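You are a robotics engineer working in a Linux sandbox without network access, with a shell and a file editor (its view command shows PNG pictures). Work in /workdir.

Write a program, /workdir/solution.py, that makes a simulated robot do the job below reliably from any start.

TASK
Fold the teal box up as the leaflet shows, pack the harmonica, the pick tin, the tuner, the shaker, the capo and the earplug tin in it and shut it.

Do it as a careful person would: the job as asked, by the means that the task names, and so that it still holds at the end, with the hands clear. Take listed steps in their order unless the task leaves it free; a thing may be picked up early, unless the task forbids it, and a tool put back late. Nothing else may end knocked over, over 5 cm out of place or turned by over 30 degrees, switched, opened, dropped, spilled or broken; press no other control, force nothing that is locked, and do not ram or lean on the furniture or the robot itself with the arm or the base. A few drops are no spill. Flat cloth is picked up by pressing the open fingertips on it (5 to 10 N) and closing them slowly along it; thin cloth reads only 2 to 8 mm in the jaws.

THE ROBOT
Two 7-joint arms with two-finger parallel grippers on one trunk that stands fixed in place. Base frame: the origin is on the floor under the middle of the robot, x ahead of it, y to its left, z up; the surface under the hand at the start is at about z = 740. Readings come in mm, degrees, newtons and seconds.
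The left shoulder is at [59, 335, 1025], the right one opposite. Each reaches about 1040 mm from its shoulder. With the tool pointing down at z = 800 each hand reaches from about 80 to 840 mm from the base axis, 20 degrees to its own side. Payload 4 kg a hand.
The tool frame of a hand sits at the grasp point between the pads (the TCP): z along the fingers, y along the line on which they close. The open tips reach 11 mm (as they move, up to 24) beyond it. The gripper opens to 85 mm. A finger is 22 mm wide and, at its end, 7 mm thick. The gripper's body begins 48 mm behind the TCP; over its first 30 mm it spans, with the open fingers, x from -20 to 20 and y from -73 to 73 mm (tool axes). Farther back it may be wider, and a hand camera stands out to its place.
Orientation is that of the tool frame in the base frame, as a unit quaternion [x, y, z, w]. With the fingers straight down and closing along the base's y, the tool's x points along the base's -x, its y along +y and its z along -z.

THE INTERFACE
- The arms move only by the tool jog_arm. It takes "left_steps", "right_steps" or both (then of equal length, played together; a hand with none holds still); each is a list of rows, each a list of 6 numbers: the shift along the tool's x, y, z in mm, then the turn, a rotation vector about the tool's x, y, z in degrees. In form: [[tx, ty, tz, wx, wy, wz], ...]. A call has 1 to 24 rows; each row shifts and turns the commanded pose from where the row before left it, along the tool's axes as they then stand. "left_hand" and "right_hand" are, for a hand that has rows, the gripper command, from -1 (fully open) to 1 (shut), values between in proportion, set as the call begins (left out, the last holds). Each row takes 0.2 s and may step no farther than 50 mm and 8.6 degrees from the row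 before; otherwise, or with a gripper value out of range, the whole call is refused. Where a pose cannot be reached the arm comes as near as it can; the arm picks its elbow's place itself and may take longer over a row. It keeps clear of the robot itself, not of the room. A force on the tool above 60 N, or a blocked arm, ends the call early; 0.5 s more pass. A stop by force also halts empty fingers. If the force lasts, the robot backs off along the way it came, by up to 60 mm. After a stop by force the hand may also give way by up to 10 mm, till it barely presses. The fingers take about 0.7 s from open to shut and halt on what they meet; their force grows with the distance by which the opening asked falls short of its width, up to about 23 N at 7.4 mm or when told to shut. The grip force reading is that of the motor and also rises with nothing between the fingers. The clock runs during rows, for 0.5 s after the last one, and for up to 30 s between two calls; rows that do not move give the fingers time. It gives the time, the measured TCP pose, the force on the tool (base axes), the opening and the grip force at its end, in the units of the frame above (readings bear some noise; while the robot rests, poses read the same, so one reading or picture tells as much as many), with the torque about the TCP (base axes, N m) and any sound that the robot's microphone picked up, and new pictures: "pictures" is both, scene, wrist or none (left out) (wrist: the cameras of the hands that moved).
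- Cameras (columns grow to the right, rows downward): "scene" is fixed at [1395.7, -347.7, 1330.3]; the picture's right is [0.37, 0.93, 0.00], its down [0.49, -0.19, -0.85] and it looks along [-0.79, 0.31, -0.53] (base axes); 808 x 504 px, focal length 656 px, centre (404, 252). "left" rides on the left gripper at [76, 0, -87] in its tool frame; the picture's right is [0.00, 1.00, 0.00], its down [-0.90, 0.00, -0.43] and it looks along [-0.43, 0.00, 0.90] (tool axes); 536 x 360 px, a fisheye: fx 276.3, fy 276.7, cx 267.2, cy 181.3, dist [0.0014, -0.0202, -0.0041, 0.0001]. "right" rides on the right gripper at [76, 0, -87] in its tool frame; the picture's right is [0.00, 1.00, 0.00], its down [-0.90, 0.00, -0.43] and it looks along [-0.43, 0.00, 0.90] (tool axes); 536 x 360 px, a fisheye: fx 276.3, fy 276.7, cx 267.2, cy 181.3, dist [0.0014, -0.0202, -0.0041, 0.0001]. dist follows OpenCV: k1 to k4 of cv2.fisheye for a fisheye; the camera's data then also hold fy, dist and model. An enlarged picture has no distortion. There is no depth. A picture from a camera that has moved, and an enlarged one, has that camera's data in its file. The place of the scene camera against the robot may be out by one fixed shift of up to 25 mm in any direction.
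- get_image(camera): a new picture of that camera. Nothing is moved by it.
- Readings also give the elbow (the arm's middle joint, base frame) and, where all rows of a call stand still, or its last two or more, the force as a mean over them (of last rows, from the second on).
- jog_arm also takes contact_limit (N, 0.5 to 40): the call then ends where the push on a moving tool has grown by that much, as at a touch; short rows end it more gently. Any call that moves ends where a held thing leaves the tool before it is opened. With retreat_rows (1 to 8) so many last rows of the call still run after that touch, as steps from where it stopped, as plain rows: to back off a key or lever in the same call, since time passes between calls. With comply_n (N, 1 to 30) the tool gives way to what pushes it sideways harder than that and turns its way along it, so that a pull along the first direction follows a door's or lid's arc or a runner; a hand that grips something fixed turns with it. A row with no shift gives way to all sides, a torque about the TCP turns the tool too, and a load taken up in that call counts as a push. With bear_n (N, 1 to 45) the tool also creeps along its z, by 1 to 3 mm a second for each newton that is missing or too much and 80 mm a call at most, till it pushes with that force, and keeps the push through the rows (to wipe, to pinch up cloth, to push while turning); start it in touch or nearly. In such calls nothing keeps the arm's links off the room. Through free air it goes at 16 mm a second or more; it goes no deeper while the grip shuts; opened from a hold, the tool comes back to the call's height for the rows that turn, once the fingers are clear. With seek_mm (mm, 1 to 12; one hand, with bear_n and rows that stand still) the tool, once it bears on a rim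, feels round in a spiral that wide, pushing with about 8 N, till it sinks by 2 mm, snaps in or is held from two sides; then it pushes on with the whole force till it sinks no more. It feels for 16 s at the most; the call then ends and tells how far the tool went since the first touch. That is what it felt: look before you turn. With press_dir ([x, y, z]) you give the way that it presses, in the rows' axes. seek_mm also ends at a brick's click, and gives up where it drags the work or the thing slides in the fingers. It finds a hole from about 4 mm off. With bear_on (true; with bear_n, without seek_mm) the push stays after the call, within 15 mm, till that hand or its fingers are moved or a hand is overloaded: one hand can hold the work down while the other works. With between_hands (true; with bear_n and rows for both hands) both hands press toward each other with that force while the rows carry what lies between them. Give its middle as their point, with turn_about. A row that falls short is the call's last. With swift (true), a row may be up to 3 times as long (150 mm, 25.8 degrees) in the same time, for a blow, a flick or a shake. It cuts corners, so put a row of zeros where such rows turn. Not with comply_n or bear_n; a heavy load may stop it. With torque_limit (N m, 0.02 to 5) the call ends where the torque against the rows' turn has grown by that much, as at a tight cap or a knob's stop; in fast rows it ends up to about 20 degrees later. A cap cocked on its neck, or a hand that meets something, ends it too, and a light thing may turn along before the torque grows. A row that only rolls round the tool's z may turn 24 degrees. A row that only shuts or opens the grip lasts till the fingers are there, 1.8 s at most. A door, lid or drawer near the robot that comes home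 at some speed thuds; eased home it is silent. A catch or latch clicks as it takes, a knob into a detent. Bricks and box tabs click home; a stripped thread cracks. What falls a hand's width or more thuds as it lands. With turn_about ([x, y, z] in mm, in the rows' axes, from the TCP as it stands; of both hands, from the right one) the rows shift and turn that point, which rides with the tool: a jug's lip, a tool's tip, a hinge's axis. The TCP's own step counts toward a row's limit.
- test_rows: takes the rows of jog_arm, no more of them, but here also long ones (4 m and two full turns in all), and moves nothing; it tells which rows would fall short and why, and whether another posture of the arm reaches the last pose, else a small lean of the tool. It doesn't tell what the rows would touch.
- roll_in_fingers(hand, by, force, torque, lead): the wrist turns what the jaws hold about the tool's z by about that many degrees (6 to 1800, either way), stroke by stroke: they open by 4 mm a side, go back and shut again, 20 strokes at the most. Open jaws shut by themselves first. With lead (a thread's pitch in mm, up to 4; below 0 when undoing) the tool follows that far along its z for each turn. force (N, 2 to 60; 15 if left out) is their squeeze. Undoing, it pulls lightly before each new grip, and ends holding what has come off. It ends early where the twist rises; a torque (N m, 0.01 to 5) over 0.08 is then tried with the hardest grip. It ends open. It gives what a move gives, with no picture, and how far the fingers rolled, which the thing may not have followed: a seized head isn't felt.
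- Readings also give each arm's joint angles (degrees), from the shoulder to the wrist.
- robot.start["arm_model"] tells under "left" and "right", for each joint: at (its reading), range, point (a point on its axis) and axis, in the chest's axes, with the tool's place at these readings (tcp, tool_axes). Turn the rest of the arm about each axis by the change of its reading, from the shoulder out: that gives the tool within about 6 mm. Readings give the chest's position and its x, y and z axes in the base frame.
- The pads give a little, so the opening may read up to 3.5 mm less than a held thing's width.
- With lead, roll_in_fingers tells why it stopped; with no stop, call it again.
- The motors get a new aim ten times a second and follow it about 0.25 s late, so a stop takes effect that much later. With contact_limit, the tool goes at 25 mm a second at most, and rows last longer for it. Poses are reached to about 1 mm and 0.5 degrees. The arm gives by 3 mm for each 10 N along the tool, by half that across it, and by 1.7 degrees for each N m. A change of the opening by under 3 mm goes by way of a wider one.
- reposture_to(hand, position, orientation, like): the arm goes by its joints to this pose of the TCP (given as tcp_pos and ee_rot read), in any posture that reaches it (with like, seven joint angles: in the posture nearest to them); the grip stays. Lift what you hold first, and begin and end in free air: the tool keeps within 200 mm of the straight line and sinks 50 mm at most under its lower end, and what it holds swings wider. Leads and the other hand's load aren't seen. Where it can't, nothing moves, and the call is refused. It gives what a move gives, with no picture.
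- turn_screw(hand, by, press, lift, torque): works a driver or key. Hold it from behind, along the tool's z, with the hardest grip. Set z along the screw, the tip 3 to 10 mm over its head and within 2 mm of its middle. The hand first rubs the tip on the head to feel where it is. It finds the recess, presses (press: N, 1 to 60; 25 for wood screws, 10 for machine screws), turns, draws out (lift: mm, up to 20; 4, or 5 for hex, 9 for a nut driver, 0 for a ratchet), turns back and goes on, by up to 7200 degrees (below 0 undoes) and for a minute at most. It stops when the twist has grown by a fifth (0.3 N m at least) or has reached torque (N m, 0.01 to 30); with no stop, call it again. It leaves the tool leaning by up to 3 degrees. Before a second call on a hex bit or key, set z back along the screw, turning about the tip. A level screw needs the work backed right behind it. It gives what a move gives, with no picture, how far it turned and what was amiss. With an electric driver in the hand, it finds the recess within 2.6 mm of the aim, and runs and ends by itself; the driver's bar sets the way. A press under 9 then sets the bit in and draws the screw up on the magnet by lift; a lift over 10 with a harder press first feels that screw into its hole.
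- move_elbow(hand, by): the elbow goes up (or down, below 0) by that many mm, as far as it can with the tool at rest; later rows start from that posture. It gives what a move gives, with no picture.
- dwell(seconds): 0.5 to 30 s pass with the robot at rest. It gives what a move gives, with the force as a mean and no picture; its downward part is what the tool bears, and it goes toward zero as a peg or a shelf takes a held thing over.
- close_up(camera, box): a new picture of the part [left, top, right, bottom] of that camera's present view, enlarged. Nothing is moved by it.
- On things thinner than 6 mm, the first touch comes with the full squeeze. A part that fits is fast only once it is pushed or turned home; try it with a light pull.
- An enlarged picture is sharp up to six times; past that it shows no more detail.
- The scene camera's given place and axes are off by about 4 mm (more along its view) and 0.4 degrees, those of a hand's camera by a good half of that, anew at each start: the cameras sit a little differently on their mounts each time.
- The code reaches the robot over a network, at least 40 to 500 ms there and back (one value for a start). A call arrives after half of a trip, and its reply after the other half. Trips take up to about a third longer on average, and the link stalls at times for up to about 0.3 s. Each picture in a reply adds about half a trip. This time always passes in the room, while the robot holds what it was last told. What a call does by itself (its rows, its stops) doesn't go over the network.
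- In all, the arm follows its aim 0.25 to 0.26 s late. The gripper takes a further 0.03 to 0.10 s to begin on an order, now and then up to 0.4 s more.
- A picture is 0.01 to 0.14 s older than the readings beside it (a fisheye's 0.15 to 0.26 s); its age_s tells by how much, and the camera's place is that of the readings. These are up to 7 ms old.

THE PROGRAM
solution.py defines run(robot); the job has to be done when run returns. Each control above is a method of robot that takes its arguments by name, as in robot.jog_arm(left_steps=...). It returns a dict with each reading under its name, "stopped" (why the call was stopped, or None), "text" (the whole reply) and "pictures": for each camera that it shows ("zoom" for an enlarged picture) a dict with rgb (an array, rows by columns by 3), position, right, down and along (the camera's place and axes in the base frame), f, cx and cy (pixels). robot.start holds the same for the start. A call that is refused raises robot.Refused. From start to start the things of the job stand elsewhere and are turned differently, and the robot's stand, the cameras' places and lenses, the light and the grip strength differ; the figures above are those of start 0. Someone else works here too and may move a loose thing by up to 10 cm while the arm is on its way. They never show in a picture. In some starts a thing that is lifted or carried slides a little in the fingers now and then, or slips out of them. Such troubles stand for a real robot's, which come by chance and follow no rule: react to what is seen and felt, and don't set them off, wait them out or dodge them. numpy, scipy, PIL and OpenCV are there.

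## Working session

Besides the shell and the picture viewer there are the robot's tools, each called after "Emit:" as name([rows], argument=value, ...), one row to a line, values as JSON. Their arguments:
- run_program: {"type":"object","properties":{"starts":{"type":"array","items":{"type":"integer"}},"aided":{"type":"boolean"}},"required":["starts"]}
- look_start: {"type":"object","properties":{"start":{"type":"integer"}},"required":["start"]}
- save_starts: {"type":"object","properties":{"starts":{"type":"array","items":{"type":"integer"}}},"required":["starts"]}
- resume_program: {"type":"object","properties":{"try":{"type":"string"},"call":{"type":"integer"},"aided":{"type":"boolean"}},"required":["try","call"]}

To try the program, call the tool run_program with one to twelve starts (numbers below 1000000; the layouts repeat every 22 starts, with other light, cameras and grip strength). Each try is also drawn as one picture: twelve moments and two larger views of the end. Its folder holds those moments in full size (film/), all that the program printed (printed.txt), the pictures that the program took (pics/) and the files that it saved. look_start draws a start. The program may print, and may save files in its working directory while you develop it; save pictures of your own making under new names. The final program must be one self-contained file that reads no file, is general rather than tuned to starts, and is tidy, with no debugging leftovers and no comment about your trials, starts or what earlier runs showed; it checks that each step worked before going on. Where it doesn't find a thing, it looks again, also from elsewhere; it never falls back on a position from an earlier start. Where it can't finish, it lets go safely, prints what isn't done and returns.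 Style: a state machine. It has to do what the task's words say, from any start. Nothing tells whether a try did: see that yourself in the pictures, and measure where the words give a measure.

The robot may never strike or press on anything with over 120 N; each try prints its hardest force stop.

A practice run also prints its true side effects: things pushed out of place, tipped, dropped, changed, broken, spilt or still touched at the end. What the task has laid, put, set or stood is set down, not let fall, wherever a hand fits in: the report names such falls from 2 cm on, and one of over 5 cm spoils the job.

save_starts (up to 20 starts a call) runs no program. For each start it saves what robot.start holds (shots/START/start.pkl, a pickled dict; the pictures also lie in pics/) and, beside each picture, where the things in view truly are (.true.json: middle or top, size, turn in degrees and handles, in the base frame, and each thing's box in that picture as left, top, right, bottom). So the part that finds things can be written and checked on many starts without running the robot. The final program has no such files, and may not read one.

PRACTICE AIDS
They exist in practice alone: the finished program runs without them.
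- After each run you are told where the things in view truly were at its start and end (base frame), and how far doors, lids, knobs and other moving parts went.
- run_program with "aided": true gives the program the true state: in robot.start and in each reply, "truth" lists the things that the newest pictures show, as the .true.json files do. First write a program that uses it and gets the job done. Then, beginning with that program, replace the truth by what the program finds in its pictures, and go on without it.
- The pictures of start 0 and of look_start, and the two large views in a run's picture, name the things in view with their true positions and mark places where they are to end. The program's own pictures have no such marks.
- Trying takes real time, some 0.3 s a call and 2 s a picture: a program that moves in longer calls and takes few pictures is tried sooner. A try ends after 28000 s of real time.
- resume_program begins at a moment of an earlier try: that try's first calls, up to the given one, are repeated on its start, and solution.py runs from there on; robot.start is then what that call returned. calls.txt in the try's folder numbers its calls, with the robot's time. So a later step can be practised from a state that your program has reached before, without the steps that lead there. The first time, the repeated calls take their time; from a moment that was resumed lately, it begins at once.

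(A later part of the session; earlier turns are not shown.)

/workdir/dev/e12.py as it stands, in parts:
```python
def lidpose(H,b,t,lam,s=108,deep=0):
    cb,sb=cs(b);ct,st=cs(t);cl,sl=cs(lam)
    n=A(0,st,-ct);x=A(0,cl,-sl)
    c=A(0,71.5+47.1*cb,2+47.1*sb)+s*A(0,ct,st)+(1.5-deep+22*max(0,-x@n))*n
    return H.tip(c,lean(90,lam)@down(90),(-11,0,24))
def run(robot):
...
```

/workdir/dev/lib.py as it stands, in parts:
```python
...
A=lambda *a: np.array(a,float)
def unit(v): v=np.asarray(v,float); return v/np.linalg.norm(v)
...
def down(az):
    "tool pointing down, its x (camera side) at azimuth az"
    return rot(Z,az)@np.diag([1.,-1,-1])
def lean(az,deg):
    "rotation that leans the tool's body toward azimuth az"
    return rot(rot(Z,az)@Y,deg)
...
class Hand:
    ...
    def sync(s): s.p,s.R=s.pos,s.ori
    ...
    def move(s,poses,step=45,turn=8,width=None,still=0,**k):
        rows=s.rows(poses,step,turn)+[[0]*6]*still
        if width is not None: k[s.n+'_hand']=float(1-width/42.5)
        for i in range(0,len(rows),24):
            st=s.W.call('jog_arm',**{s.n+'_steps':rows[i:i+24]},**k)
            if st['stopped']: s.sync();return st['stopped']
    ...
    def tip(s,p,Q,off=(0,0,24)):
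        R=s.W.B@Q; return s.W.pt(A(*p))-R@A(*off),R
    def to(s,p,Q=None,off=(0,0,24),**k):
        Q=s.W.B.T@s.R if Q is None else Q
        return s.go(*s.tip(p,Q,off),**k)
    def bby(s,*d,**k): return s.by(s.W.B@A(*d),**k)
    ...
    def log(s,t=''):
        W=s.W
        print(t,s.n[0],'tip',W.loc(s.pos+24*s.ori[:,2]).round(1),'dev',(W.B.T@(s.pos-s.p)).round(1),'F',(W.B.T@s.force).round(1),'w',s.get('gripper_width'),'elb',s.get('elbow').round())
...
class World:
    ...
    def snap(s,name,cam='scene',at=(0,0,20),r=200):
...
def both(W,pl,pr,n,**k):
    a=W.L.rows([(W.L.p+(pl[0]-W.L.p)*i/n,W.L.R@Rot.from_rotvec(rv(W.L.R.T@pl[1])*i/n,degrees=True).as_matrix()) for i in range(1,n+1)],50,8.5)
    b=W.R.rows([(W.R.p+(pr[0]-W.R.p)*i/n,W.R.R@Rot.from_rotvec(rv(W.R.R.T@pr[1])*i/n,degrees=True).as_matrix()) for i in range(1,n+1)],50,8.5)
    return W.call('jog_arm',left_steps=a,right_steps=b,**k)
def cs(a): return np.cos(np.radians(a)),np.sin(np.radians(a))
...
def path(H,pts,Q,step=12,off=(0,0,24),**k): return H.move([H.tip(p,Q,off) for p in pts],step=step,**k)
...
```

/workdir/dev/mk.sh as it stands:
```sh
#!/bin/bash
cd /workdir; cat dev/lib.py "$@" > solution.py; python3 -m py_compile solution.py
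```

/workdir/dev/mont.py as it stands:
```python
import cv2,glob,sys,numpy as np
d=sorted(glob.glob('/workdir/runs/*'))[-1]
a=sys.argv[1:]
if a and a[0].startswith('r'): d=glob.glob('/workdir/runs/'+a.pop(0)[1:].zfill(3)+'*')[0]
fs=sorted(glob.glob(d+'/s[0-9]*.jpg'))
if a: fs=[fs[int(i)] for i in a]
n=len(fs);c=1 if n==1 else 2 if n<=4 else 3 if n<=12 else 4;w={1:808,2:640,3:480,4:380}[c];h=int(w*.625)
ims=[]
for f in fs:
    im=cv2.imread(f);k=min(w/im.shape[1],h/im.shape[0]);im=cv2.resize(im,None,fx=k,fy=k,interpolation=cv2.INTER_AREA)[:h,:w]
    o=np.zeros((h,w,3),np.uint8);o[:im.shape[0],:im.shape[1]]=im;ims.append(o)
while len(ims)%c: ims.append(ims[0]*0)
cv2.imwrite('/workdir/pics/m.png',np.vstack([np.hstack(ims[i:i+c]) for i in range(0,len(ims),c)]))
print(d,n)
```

Emit:
resume_program(try="024_start19", call=235, aided=true)

```text
start 19: the program ran to its end; ended at 422 s after 38 calls; force stops 0; side effects: fan box front is still touched; fan box roll is still touched; fan box back is still touched; picture: runs/027_start19/film.png
truly, at the start (base frame, mm): teal box middle [569.0, -30.0, 741.0], turned -14.0 degrees; harmonica middle [315.0, -121.0, 750.0], turned -10.0 degrees; teal box inside top [569.0, -28.0, 743.0], turned -14.0 degrees; pick tin middle [335.0, 191.0, 748.0], turned 82.0 degrees; tuner middle [329.0, 73.0, 751.0], turned -8.0 degrees; shaker middle [753.0, -117.0, 750.0], turned 168.0 degrees; capo middle [846.0, -171.0, 749.0], turned -92.0 degrees; earplug tin middle [778.0, -187.0, 749.0], turned 123.0 degrees; teal box left lid wing middle [507.0, 179.0, 741.0], turned to 0.0 degrees (shut 90.0, open 0.0); leaflet middle [565.0, 384.0, 873.0], turned 0.0 degrees; teal box inner wall middle [533.0, -174.0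, 741.0], turned to 0.0 degrees (shut 90.0, open 0.0); teal box wall top middle [540.0, -148.0, 741.0], turned to -0.0 degrees (shut 90.0, open 0.0); teal box left back ear middle [475.0, 91.0, 741.0], turned to 0.0 degrees (shut 90.0, open 0.0); teal box lid middle [613.0, 150.0, 741.0], turned to -0.0 degrees (shut 90.0, open 0.0); teal box front wall middle [546.0, -122.0, 741.0], turned to -0.0 degrees (shut 90.0, open 0.0); teal box lid flap middle [634.0, 233.0, 741.0], turned to 0.0 degrees (shut 90.0, open 0.0)
truly, at the end (base frame, mm): teal box middle [537.0, -57.0, 746.0], turned -5.0 degrees; harmonica middle [315.0, -121.0, 750.0], turned -10.0 degrees; teal box inside top [538.0, -55.0, 747.0], turned -5.0 degrees; pick tin middle [335.0, 191.0, 748.0], turned 82.0 degrees; tuner middle [329.0, 73.0, 751.0], turned -8.0 degrees; shaker middle [753.0, -117.0, 750.0], turned 168.0 degrees; capo middle [846.0, -171.0, 749.0], turned -92.0 degrees; earplug tin middle [778.0, -187.0, 749.0], turned 123.0 degrees; teal box wall top middle [531.0, -122.0, 797.0], turned to 89.8 degrees (shut 90.0, open 0.0); teal box back wall middle [546.0, 38.0, 742.0], turned to 4.8 degrees (shut 90.0, open 0.0); teal box front wall middle [531.0, -127.0, 774.0], turned to 89.4 degrees (shut 90.0, open 0.0); teal box inner wall middle [531.0, -120.0, 773.0], turned to 89.3 degrees (shut 90.0, open 0.0); teal box left back ear middle [474.0, 22.0, 765.0], turned to 83.0 degrees (shut 90.0, open 0.0); teal box right back ear middle [614.0, 9.0, 765.0], turned to 82.2 degrees (shut 90.0, open 0.0); teal box right front ear middle [598.0, -130.0, 774.0], turned to 89.6 degrees (shut 90.0, open 0.0); teal box lid middle [554.0, 116.0, 779.0], turned to 32.0 degrees (shut 90.0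, open 0.0)
truly, parts that move: teal box left lid wing turns from 90 (shut) to 0 (open) degrees: 0 at the start, 0 to 90.1 on the way, 90 at the end; teal box inner wall turns from 90 (shut) to 0 (open) degrees: 0 at the start, 0 to 89.3 on the way, 89.3 at the end; teal box wall top turns from 90 (shut) to 0 (open) degrees: -0 at the start, -0 to 90.1 on the way, 89.8 at the end; teal box left back ear turns from 90 (shut) to 0 (open) degrees: 0 at the start, 0 to 83 on the way, 83 at the end; teal box lid turns from 90 (shut) to 0 (open) degrees: -0 at the start, -0 to 73.8 on the way, 32 at the end; teal box front wall turns from 90 (shut) to 0 (open) degrees: -0 at the start, -0 to 90.5 on the way, 89.4 at the end; teal box lid flap turns from 90 (shut) to 0 (open) degrees: 0 at the start, 0 to 89.7 on the way, 32.3 at the end; teal box left side turns from 90 (shut) to 0 (open) degrees: 89.2 at the start, 89.2 to 89.3 on the way, 89.3 at the end
w': 89.4, 'iw': 89.0, 'lf': 33.3, 'rfe': 89.6, 'ls': 89.3, 'l': 37.8, 'rs': 89.3}
 l tip [ -1.7 189.1  85.4] dev [-1.6 -1.  -0.5] F [ 0.4  0.8 -0.1] w 0.0 elb [ 336.  264. 1336.]
#19 behind [540.0, -57.0, 744.0] -5.0 2 {'wt': 90.1, 'lf': 32.3, 'fw': 89.4, 'iw': 89.0, 'l': 31.6, 'rfe': 89.6, 'rlw': 96.7, 'llw': 90.0}
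 l tip [ -0.1  84.2 115.5] dev [-0.1 -1.2 -0.7] F [0.3 0.6 0.2] w 0.0 elb [ 314.  215. 1341.]
#21 92 [540.0, -57.0, 744.0] -5.0 2 {'wt': 90.1, 'fw': 89.4, 'iw': 89.0, 'rfe': 89.6, 'l': 31.5, 'bw': 7.1, 'rlw': 96.7, 'rbe': 82.4}
 l tip [-0.8 84.9 66.1] dev [-0.7  0.2 -0.2] F [-0.   0.4  0. ] w 0.0 elb [ 335.  210. 1320.]
#23 94 [540.0, -57.0, 744.0] -5.0 2 {'wt': 90.1, 'fw': 89.4, 'iw': 89.0, 'bw': 7.1, 'l': 31.5, 'rfe': 89.6, 'rbe': 82.4, 'lbe': 83.0}
 l tip [-1.2 68.2 58.6] dev [-1.2 -0.9 -0.3] F [ 0.  -0.4  0.1] w 0.0 elb [ 335.  199. 1312.]
#25 135 [540.0, -57.0, 744.0] -5.0 2 {'wt': 90.1, 'fw': 89.4, 'iw': 89.0, 'bw': 7.1, 'rfe': 89.6, 'rbe': 82.4, 'lbe': 83.0, 'l': 31.5}
#28 Roff [537.0, -57.0, 741.0] -5.0 0 {'bw': 8.7, 'rbe': 82.3, 'wt': 89.9, 'lbe': 83.0, 'l': 32.6, 'fw': 89.4, 'iw': 89.2, 'rlw': 96.6}
 l tip [-0.8 66.1 51.7] dev [-0.7 -0.5 -1. ] F [ 0.4 -0.1  0.4] w 0.0 elb [ 334.  189. 1314.]
#30 158 [537.0, -57.0, 741.0] -5.0 0 {'bw': 8.7, 'rbe': 82.3, 'lbe': 83.0, 'wt': 89.9, 'l': 32.6, 'fw': 89.4, 'iw': 89.2, 'rlw': 96.6}
anchor l tip [-10.8  71.4  18.5] dev [-10.8   4.8 -34.2] F [-1.  -0.4  0.4] w 0.0 elb [ 344.  186. 1301.]
#32 anchor [537.0, -57.0, 741.0] -5.0 0 {'bw': 8.7, 'lbe': 83.0, 'rbe': 82.3, 'wt': 89.9, 'l': 32.6, 'fw': 89.4, 'iw': 89.2, 'ls': 89.3}
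 r tip [ -0.3 -81.8  79.9] dev [-0.2 -0.3 -0.7] F [0.2 0.3 0.6] w 0.0 elb [ 321. -314. 1355.]
#34 push [537.0, -56.0, 753.0] -5.0 9 {'bw': 9.0, 'wt': 89.9, 'lbe': 83.0, 'fw': 89.4, 'iw': 89.2, 'rbe': 82.2, 'rfe': 89.6, 'l': 32.0}
 r tip [ -0.8 -65.   68.1] dev [-0.7  0.4 -0.5] F [-0.6  0.4 -0.1] w 0.0 elb [ 328. -307. 1346.]
 l tip [-13.5  74.    6.7] dev [ -2.8   2.6 -11.8] F [0.5 0.6 3.9] w 0.0 elb [ 347.  191. 1298.]
#36 push2 [537.0, -56.0, 752.0] -5.0 9 {'wt': 89.8, 'bw': 8.8, 'fw': 89.4, 'iw': 89.3, 'lbe': 83.0, 'rfe': 89.6, 'rbe': 82.2, 'l': 32.0}
 r tip [ -0.3 -67.9  56.7] dev [-0.2 -0.4  0.1] F [ 0.2 -1.6  0.6] w 0.0 elb [ 337. -309. 1339.]
 l tip [-13.5  73.9   6.9] dev [ -2.8   2.5 -11.6] F [0.8 2.3 4.4] w 0.0 elb [ 347.  191. 1298.]
#38 in [537.0, -57.0, 746.0] -5.0 3 {'wt': 89.8, 'bw': 4.8, 'fw': 89.4, 'iw': 89.3, 'lbe': 83.0, 'rbe': 82.2, 'rfe': 89.6, 'l': 32.0}
```

```bash
cd /workdir && python3 dev/mont.py; head -16 runs/027*/printed.txt
```

```text
/workdir/runs/027_start19 14
pinch l tip [  1.6 251.8  16.7] dev [1.5 0.5 3.7] F [-1.5  1.9  6.9] w 3.3 elb [ 356.  257. 1316.]
 l tip [  0.9 188.7 145.9] dev [0.9 1.5 0.3] F [2.7 2.4 0.7] w 3.3 elb [ 297.  130. 1310.]
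#7 48 [540.0, -60.0, 744.0] -5.0 2 {'lf': 63.2, 'wt': 90.1, 'fw': 89.4, 'iw': 89.0, 'rfe': 89.6, 'l': 26.4, 'rlw': 96.7, 'llw': 90.1}
 l tip [ -0.4  58.  191.3] dev [-0.2  0.3 -0.3] F [3.  1.4 0. ] w 3.3 elb [ 300.   67. 1248.]
#9 93 [538.0, -58.0, 753.0] -4.0 9 {'lf': 6.1, 'wt': 90.1, 'fw': 90.5, 'iw': 89.0, 'l': 73.5, 'ls': 89.3, 'rlw': 96.7, 'rs': 89.3}
 l tip [  0.5 181.3 149.9] dev [ 0.3 -1.1  0.1] F [-2.1 -0.4  1.4] w 3.3 elb [ 294.  128. 1312.]
#12 50 [540.0, -57.0, 746.0] -5.0 3 {'lf': 55.3, 'wt': 90.1, 'fw': 89.3, 'iw': 89.0, 'rfe': 89.6, 'l': 45.7, 'rlw': 96.7, 'llw': 90.0}
#15 rel [540.0, -57.0, 747.0] -5.0 4 {'wt': 90.1, 'fw': 89.4, 'iw': 89.0, 'lf': 33.3, 'rfe': 89.6, 'ls': 89.3, 'l': 37.8, 'rs': 89.3}
 l tip [ -1.7 189.1  85.4] dev [-1.6 -1.  -0.5] F [ 0.4  0.8 -0.1] w 0.0 elb [ 336.  264. 1336.]
#19 behind [540.0, -57.0, 744.0] -5.0 2 {'wt': 90.1, 'lf': 32.3, 'fw': 89.4, 'iw': 89.0, 'l': 31.6, 'rfe': 89.6, 'rlw': 96.7, 'llw': 90.0}
 l tip [ -0.1  84.2 115.5] dev [-0.1 -1.2 -0.7] F [0.3 0.6 0.2] w 0.0 elb [ 314.  215. 1341.]
#21 92 [540.0, -57.0, 744.0] -5.0 2 {'wt': 90.1, 'fw': 89.4, 'iw': 89.0, 'rfe': 89.6, 'l': 31.5, 'bw': 7.1, 'rlw': 96.7, 'rbe': 82.4}
 l tip [-0.8 84.9 66.1] dev [-0.7  0.2 -0.2] F [-0.   0.4  0. ] w 0.0 elb [ 335.  210. 1320.]
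#23 94 [540.0, -57.0, 744.0] -5.0 2 {'wt': 90.1, 'fw': 89.4, 'iw': 89.0, 'bw': 7.1, 'l': 31.5, 'rfe': 89.6, 'rbe': 82.4, 'lbe': 83.0}
 l tip [-1.2 68.2 58.6] dev [-1.2 -0.9 -0.3] F [ 0.  -0.4  0.1] w 0.0 elb [ 335.  199. 1312.]
#25 135 [540.0, -57.0, 744.0] -5.0 2 {'wt': 90.1, 'fw': 89.4, 'iw': 89.0, 'bw': 7.1, 'rfe': 89.6, 'rbe': 82.4, 'lbe': 83.0, 'l': 31.5}
```

View /workdir/pics/m.png

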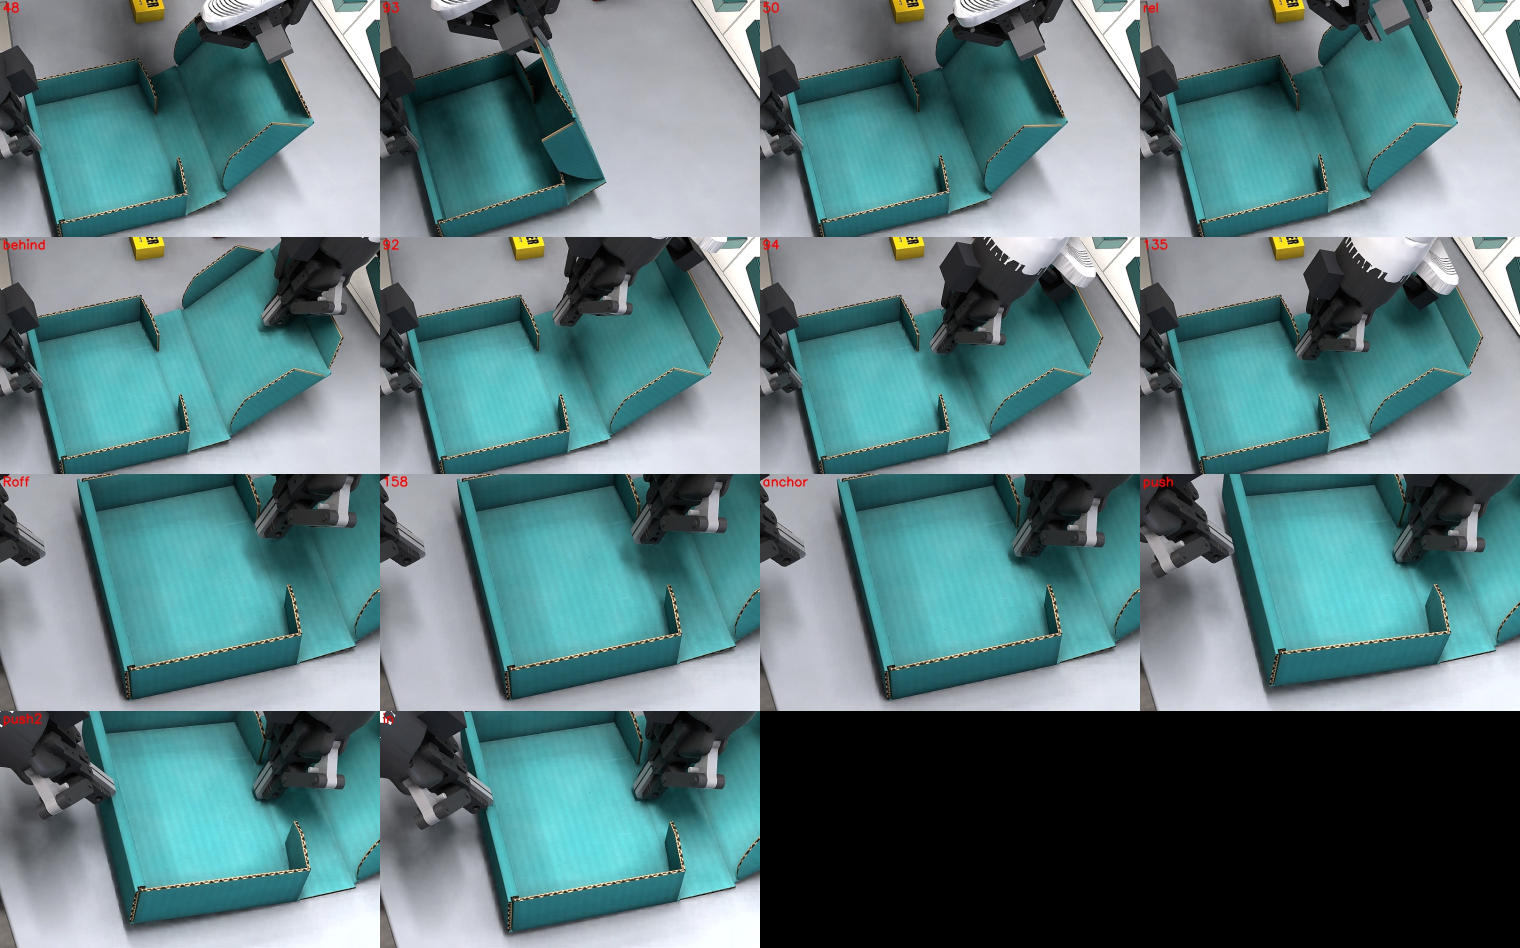

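```bash
cd /workdir
python3 - <<'E'
s=open('dev/e12.py').read().split('def run')[0]
s+='''def run(robot):
    W=World(robot);L,R=W.L,W.R;W.track=0
    sn=lambda n:W.snap(n,at=(0,110,70),r=200)
    R.sync();R.bby(0,0,20);R.sync()
    QH=lean(-90,28)@down(-90);R.to((0,-75,56),QH,fix=True)
    d=unit(-Z+.33*unit((A(59,-335,0)-R.p)*A(1,1,0))+.17*W.B@Y)
    R.move([],still=6,bear_n=22,bear_on=True,press_dir=list(R.R.T@d));R.sync();R.log('hold')
    Q=lean(90,12)@down(-90);off=(11,0,24)
    pol=lambda c,r,a:(0,c+r*cs(a)[0],2+r*cs(a)[1])
    L.to((0,280,100),down(0));L.to((0,287,70),Q,off);L.to((0,285,15),Q,off,fix=True)
    path(L,[(0,252,15)],Q,off=off,step=8);L.log();sn('flap')
    path(L,[pol(118.6,134.5,a) for a in np.linspace(12,92,12)],Q,off=off,step=20,still=5);L.log();sn('p1')
    path(L,[pol(118.6,r,a) for r,a in((137,75),(142,60),(170,45),(185,45))],Q,off=off,step=20);sn('rel')
    L.to((0,260,140),down(0));L.to((0,260,140),down(90));off=(-11,0,24)
    L.move([L.tip((0,246,58),lean(90,8)@down(90),off),L.tip((0,218,58),lean(90,20)@down(90),off)],step=20);L.log();sn('behind')
    L.move([lidpose(L,0,t,lam,s) for t,s,lam in[(45,110,25),(65,108,30),(80,95,33),(85,24,33)]],step=12,turn=5);L.log();sn('low')
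    for seg in ([(57,38,31),(61,52,29),(63,66,27)],[(65,80,25),(66,96,23),(68,113,22)]):
        L.move([L.tip(pol(71.5,r,a),lean(90,lam)@down(90),off) for r,a,lam in seg],step=8);L.log();sn('sp')
    sn=lambda n:W.snap(n,at=(30,10,70),r=150)
    L.move([lidpose(L,91,147,25,50)],step=6);L.log();sn('147')
    Q=lean(-90,30)@down(-90)
    R.sync();R.bby(-4,-8,18,step=6);R.sync();R.to((0,-110,95),Q,off)
    L.move([lidpose(L,90,158,25,52)],step=3,turn=5);L.log();sn('158')
    path(R,[(0,-92,92),(0,-72,86)],Q,off=off,step=6);R.log();sn('push')
    path(R,[(0,-55,77)],Q,off=off,step=4);R.log();L.log();sn('push2')
    both(W,lidpose(L,90,170,25,53),R.tip((0,-58,63),Q,off),6);R.log();L.log();sn('in')
'''
open('dev/e18.py','w').write(s)
E
dev/mk.sh dev/e18.py
```

```text
(no output)
```

Emit:
resume_program(try="024_start19", call=235, aided=true)

```text
start 19: the program ran to its end; ended at 427 s after 37 calls; force stops 0; side effects: fan box lid is still touched; fan box flap is still touched; picture: runs/028_start19/film.png
truly, at the start (base frame, mm): teal box middle [569.0, -30.0, 741.0], turned -14.0 degrees; harmonica middle [315.0, -121.0, 750.0], turned -10.0 degrees; teal box inside top [569.0, -28.0, 743.0], turned -14.0 degrees; pick tin middle [335.0, 191.0, 748.0], turned 82.0 degrees; tuner middle [329.0, 73.0, 751.0], turned -8.0 degrees; shaker middle [753.0, -117.0, 750.0], turned 168.0 degrees; capo middle [846.0, -171.0, 749.0], turned -92.0 degrees; earplug tin middle [778.0, -187.0, 749.0], turned 123.0 degrees; teal box left lid wing middle [507.0, 179.0, 741.0], turned to 0.0 degrees (shut 90.0, open 0.0); leaflet middle [565.0, 384.0, 873.0], turned 0.0 degrees; teal box inner wall middle [533.0, -174.0, 741.0], turned to 0.0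 degrees (shut 90.0, open 0.0); teal box wall top middle [540.0, -148.0, 741.0], turned to -0.0 degrees (shut 90.0, open 0.0); teal box left back ear middle [475.0, 91.0, 741.0], turned to 0.0 degrees (shut 90.0, open 0.0); teal box lid middle [613.0, 150.0, 741.0], turned to -0.0 degrees (shut 90.0, open 0.0); teal box front wall middle [546.0, -122.0, 741.0], turned to -0.0 degrees (shut 90.0, open 0.0); teal box lid flap middle [634.0, 233.0, 741.0], turned to 0.0 degrees (shut 90.0, open 0.0)
truly, at the end (base frame, mm): teal box middle [542.0, -48.0, 741.0], turned -6.0 degrees; harmonica middle [315.0, -121.0, 750.0], turned -10.0 degrees; pick tin middle [335.0, 191.0, 748.0], turned 82.0 degrees; tuner middle [329.0, 73.0, 751.0], turned -8.0 degrees; shaker middle [753.0, -117.0, 750.0], turned 168.0 degrees; capo middle [846.0, -171.0, 749.0], turned -92.0 degrees; earplug tin middle [778.0, -187.0, 749.0], turned 123.0 degrees; teal box lid flap middle [535.0, -118.0, 800.0], turned to 54.3 degrees (shut 90.0, open 0.0); teal box lid middle [543.0, -39.0, 801.0], turned to 81.7 degrees (shut 90.0, open 0.0); teal box wall top middle [535.0, -116.0, 789.0], turned to 89.7 degrees (shut 90.0, open 0.0); teal box front wall middle [535.0, -119.0, 765.0], turned to 89.4 degrees (shut 90.0, open 0.0); teal box inner wall middle [535.0, -112.0, 765.0], turned to 89.5 degrees (shut 90.0, open 0.0); teal box back wall middle [549.0, 25.0, 765.0], turned to 87.4 degrees (shut 90.0, open 0.0); teal box right front ear middle [602.0, -123.0, 765.0], turned to 89.6 degrees (shut 90.0, open 0.0); teal box right back ear middle [619.0, 13.0, 765.0], turned to 89.4 degrees (shut 90.0, open 0.0); teal box right lid wing middle [632.0, -55.0, 784.0], turned to 95.6 degrees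 (shut 90.0, open 0.0)
truly, parts that move: teal box left lid wing turns from 90 (shut) to 0 (open) degrees: 0 at the start, 0 to 90.1 on the way, 89.5 at the end; teal box inner wall turns from 90 (shut) to 0 (open) degrees: 0 at the start, 0 to 89.5 on the way, 89.5 at the end; teal box wall top turns from 90 (shut) to 0 (open) degrees: -0 at the start, -0 to 90.1 on the way, 89.7 at the end; teal box left back ear turns from 90 (shut) to 0 (open) degrees: 0 at the start, 0 to 91.3 on the way, 89.2 at the end; teal box lid turns from 90 (shut) to 0 (open) degrees: -0 at the start, -0 to 86.6 on the way, 81.7 at the end; teal box front wall turns from 90 (shut) to 0 (open) degrees: -0 at the start, -0 to 90.5 on the way, 89.4 at the end; teal box lid flap turns from 90 (shut) to 0 (open) degrees: 0 at the start, 0 to 81.4 on the way, 54.3 at the end; teal box left side turns from 90 (shut) to 0 (open) degrees: 89.2 at the start, 89.2 to 89.2 on the way, 89.2 at the end
.0, 741.0] -6.0 0 {'wt': 90.1, 'lf': 73.3, 'fw': 89.4, 'iw': 89.0, 'rfe': 89.6, 'l': 86.6, 'rlw': 96.7, 'llw': 90.1}
#15 rel [540.0, -60.0, 741.0] -6.0 0 {'wt': 90.1, 'fw': 89.5, 'iw': 89.0, 'lf': 51.4, 'rfe': 89.6, 'ls': 89.2, 'rs': 89.2, 'l': 39.9}
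 l tip [  0.7 228.   55.3] dev [ 0.6 -0.3  1. ] F [-0.6  0.  -1. ] w 0.1 elb [ 350.  293. 1327.]
#19 behind [540.0, -60.0, 741.0] -6.0 0 {'wt': 90.1, 'lf': 51.4, 'fw': 89.5, 'iw': 89.0, 'l': 39.9, 'rfe': 89.6, 'rlw': 96.7, 'llw': 90.0}
 l tip [  0.6 133.5  20.8] dev [0.5 2.2 1. ] F [0.2 4.3 1.5] w 0.1 elb [ 386.  303. 1289.]
#21 low [540.0, -60.0, 741.0] -6.0 0 {'wt': 90.1, 'l': 77.7, 'fw': 89.5, 'iw': 89.1, 'bw': 2.6, 'rfe': 89.7, 'rlw': 96.6, 'rbe': 82.2}
 l tip [  0.9 111.4  55.4] dev [0.9 4.5 0.9] F [-0.9  7.6  0.6] w 0.1 elb [ 358.  260. 1315.]
#23 sp [541.0, -60.0, 747.0] -6.0 5 {'wt': 90.1, 'l': 82.7, 'fw': 90.5, 'iw': 89.1, 'bw': 28.2, 'rfe': 90.8, 'rbe': 82.7, 'lbe': 91.3}
 l tip [ 1.1 55.1 62.7] dev [1.1 0.1 2.2] F [-0.4  1.   1.3] w 0.1 elb [ 335.  205. 1314.]
#25 sp [541.0, -60.0, 741.0] -6.0 0 {'wt': 90.0, 'fw': 90.4, 'lf': 50.8, 'l': 67.1, 'iw': 89.1, 'bw': 84.3, 'rfe': 89.8, 'rbe': 89.1}
 l tip [ 1.  39.5 75.5] dev [0.8 0.1 2.5] F [-0.1  0.7  0.5] w 0.1 elb [ 338.  209. 1320.]
#27 147 [541.0, -60.0, 741.0] -6.0 0 {'wt': 90.0, 'l': 65.0, 'fw': 90.4, 'iw': 89.1, 'lf': 50.8, 'bw': 82.9, 'rfe': 89.9, 'rlw': 96.3}
 l tip [ 0.9 33.6 68.3] dev [ 0.7 -0.6  1.9] F [0.7 0.8 1.2] w 0.1 elb [ 338.  204. 1315.]
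#31 158 [540.0, -61.0, 741.0] -6.0 0 {'l': 71.4, 'lf': 50.7, 'bw': 84.5, 'wt': 89.7, 'rbe': 89.2, 'lbe': 89.2, 'rlw': 96.0, 'fw': 89.4}
 r tip [  0.3 -81.5  80.7] dev [0.3 0.1 0.2] F [-0.6 -0.7  0. ] w 0.0 elb [ 318. -316. 1357.]
#33 push [540.0, -60.0, 741.0] -6.0 0 {'lf': 56.8, 'l': 72.0, 'wt': 89.7, 'bw': 84.6, 'fw': 89.4, 'iw': 89.5, 'rbe': 89.2, 'lbe': 89.2}
 r tip [ -0.1 -64.1  70.9] dev [-0.2  0.5 -0.6] F [-0.2 -0.4  0.9] w 0.0 elb [ 325. -308. 1352.]
 l tip [ 0.8 33.9 68.1] dev [ 0.6 -0.3  1.7] F [0.5 1.1 0.4] w 0.1 elb [ 338.  204. 1315.]
#35 push2 [541.0, -48.0, 741.0] -6.0 0 {'lf': 60.6, 'l': 76.8, 'wt': 89.7, 'fw': 89.4, 'iw': 89.5, 'bw': 85.5, 'rfe': 89.6, 'rlw': 95.7}
 r tip [  0.1 -67.9  56.9] dev [ 0.  -0.3 -0.6] F [-0.6  0.3  1.5] w 0.0 elb [ 335. -308. 1344.]
 l tip [ 1.5 29.6 63.4] dev [ 1.3 -0.8  2.6] F [-0.4  0.5  0.7] w 0.1 elb [ 339.  203. 1310.]
#37 in [542.0, -48.0, 741.0] -6.0 0 {'lf': 54.3, 'l': 81.7, 'wt': 89.7, 'fw': 89.4, 'iw': 89.5, 'bw': 87.4, 'rfe': 89.6, 'rbe': 89.4}
```

```bash
cd /workdir && python3 dev/mont.py; head -14 runs/028*/printed.txt
```

```text
/workdir/runs/028_start19 12
hold r tip [ -2.1 -73.8  47.6] dev [0. 0. 0.] F [-1.1 -2.2 22.8] w 0.0 elb [ 334. -309. 1342.]
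 l tip [ -0.  266.3  13.1] dev [-0.2  3.6  0.4] F [-1.2  5.2  2.4] w 0.1 elb [ 379.  400. 1291.]
#11 flap [540.0, -60.0, 741.0] -6.0 0 {'lf': 81.4, 'wt': 90.1, 'fw': 89.4, 'iw': 89.0, 'rfe': 89.6, 'rlw': 96.7, 'llw': 90.1}
 l tip [  1.2 123.9 138.2] dev [ 1.  -0.5  4. ] F [ 0.  -0.3  3.4] w 0.1 elb [ 342.  322. 1338.]
#13 p1 [540.0, -60.0, 741.0] -6.0 0 {'wt': 90.1, 'lf': 73.3, 'fw': 89.4, 'iw': 89.0, 'rfe': 89.6, 'l': 86.6, 'rlw': 96.7, 'llw': 90.1}
#15 rel [540.0, -60.0, 741.0] -6.0 0 {'wt': 90.1, 'fw': 89.5, 'iw': 89.0, 'lf': 51.4, 'rfe': 89.6, 'ls': 89.2, 'rs': 89.2, 'l': 39.9}
 l tip [  0.7 228.   55.3] dev [ 0.6 -0.3  1. ] F [-0.6  0.  -1. ] w 0.1 elb [ 350.  293. 1327.]
#19 behind [540.0, -60.0, 741.0] -6.0 0 {'wt': 90.1, 'lf': 51.4, 'fw': 89.5, 'iw': 89.0, 'l': 39.9, 'rfe': 89.6, 'rlw': 96.7, 'llw': 90.0}
 l tip [  0.6 133.5  20.8] dev [0.5 2.2 1. ] F [0.2 4.3 1.5] w 0.1 elb [ 386.  303. 1289.]
#21 low [540.0, -60.0, 741.0] -6.0 0 {'wt': 90.1, 'l': 77.7, 'fw': 89.5, 'iw': 89.1, 'bw': 2.6, 'rfe': 89.7, 'rlw': 96.6, 'rbe': 82.2}
 l tip [  0.9 111.4  55.4] dev [0.9 4.5 0.9] F [-0.9  7.6  0.6] w 0.1 elb [ 358.  260. 1315.]
#23 sp [541.0, -60.0, 747.0] -6.0 5 {'wt': 90.1, 'l': 82.7, 'fw': 90.5, 'iw': 89.1, 'bw': 28.2, 'rfe': 90.8, 'rbe': 82.7, 'lbe': 91.3}
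 l tip [ 1.1 55.1 62.7] dev [1.1 0.1 2.2] F [-0.4  1.   1.3] w 0.1 elb [ 335.  205. 1314.]
#25 sp [541.0, -60.0, 741.0] -6.0 0 {'wt': 90.0, 'fw': 90.4, 'lf': 50.8, 'l': 67.1, 'iw': 89.1, 'bw': 84.3, 'rfe': 89.8, 'rbe': 89.1}
```

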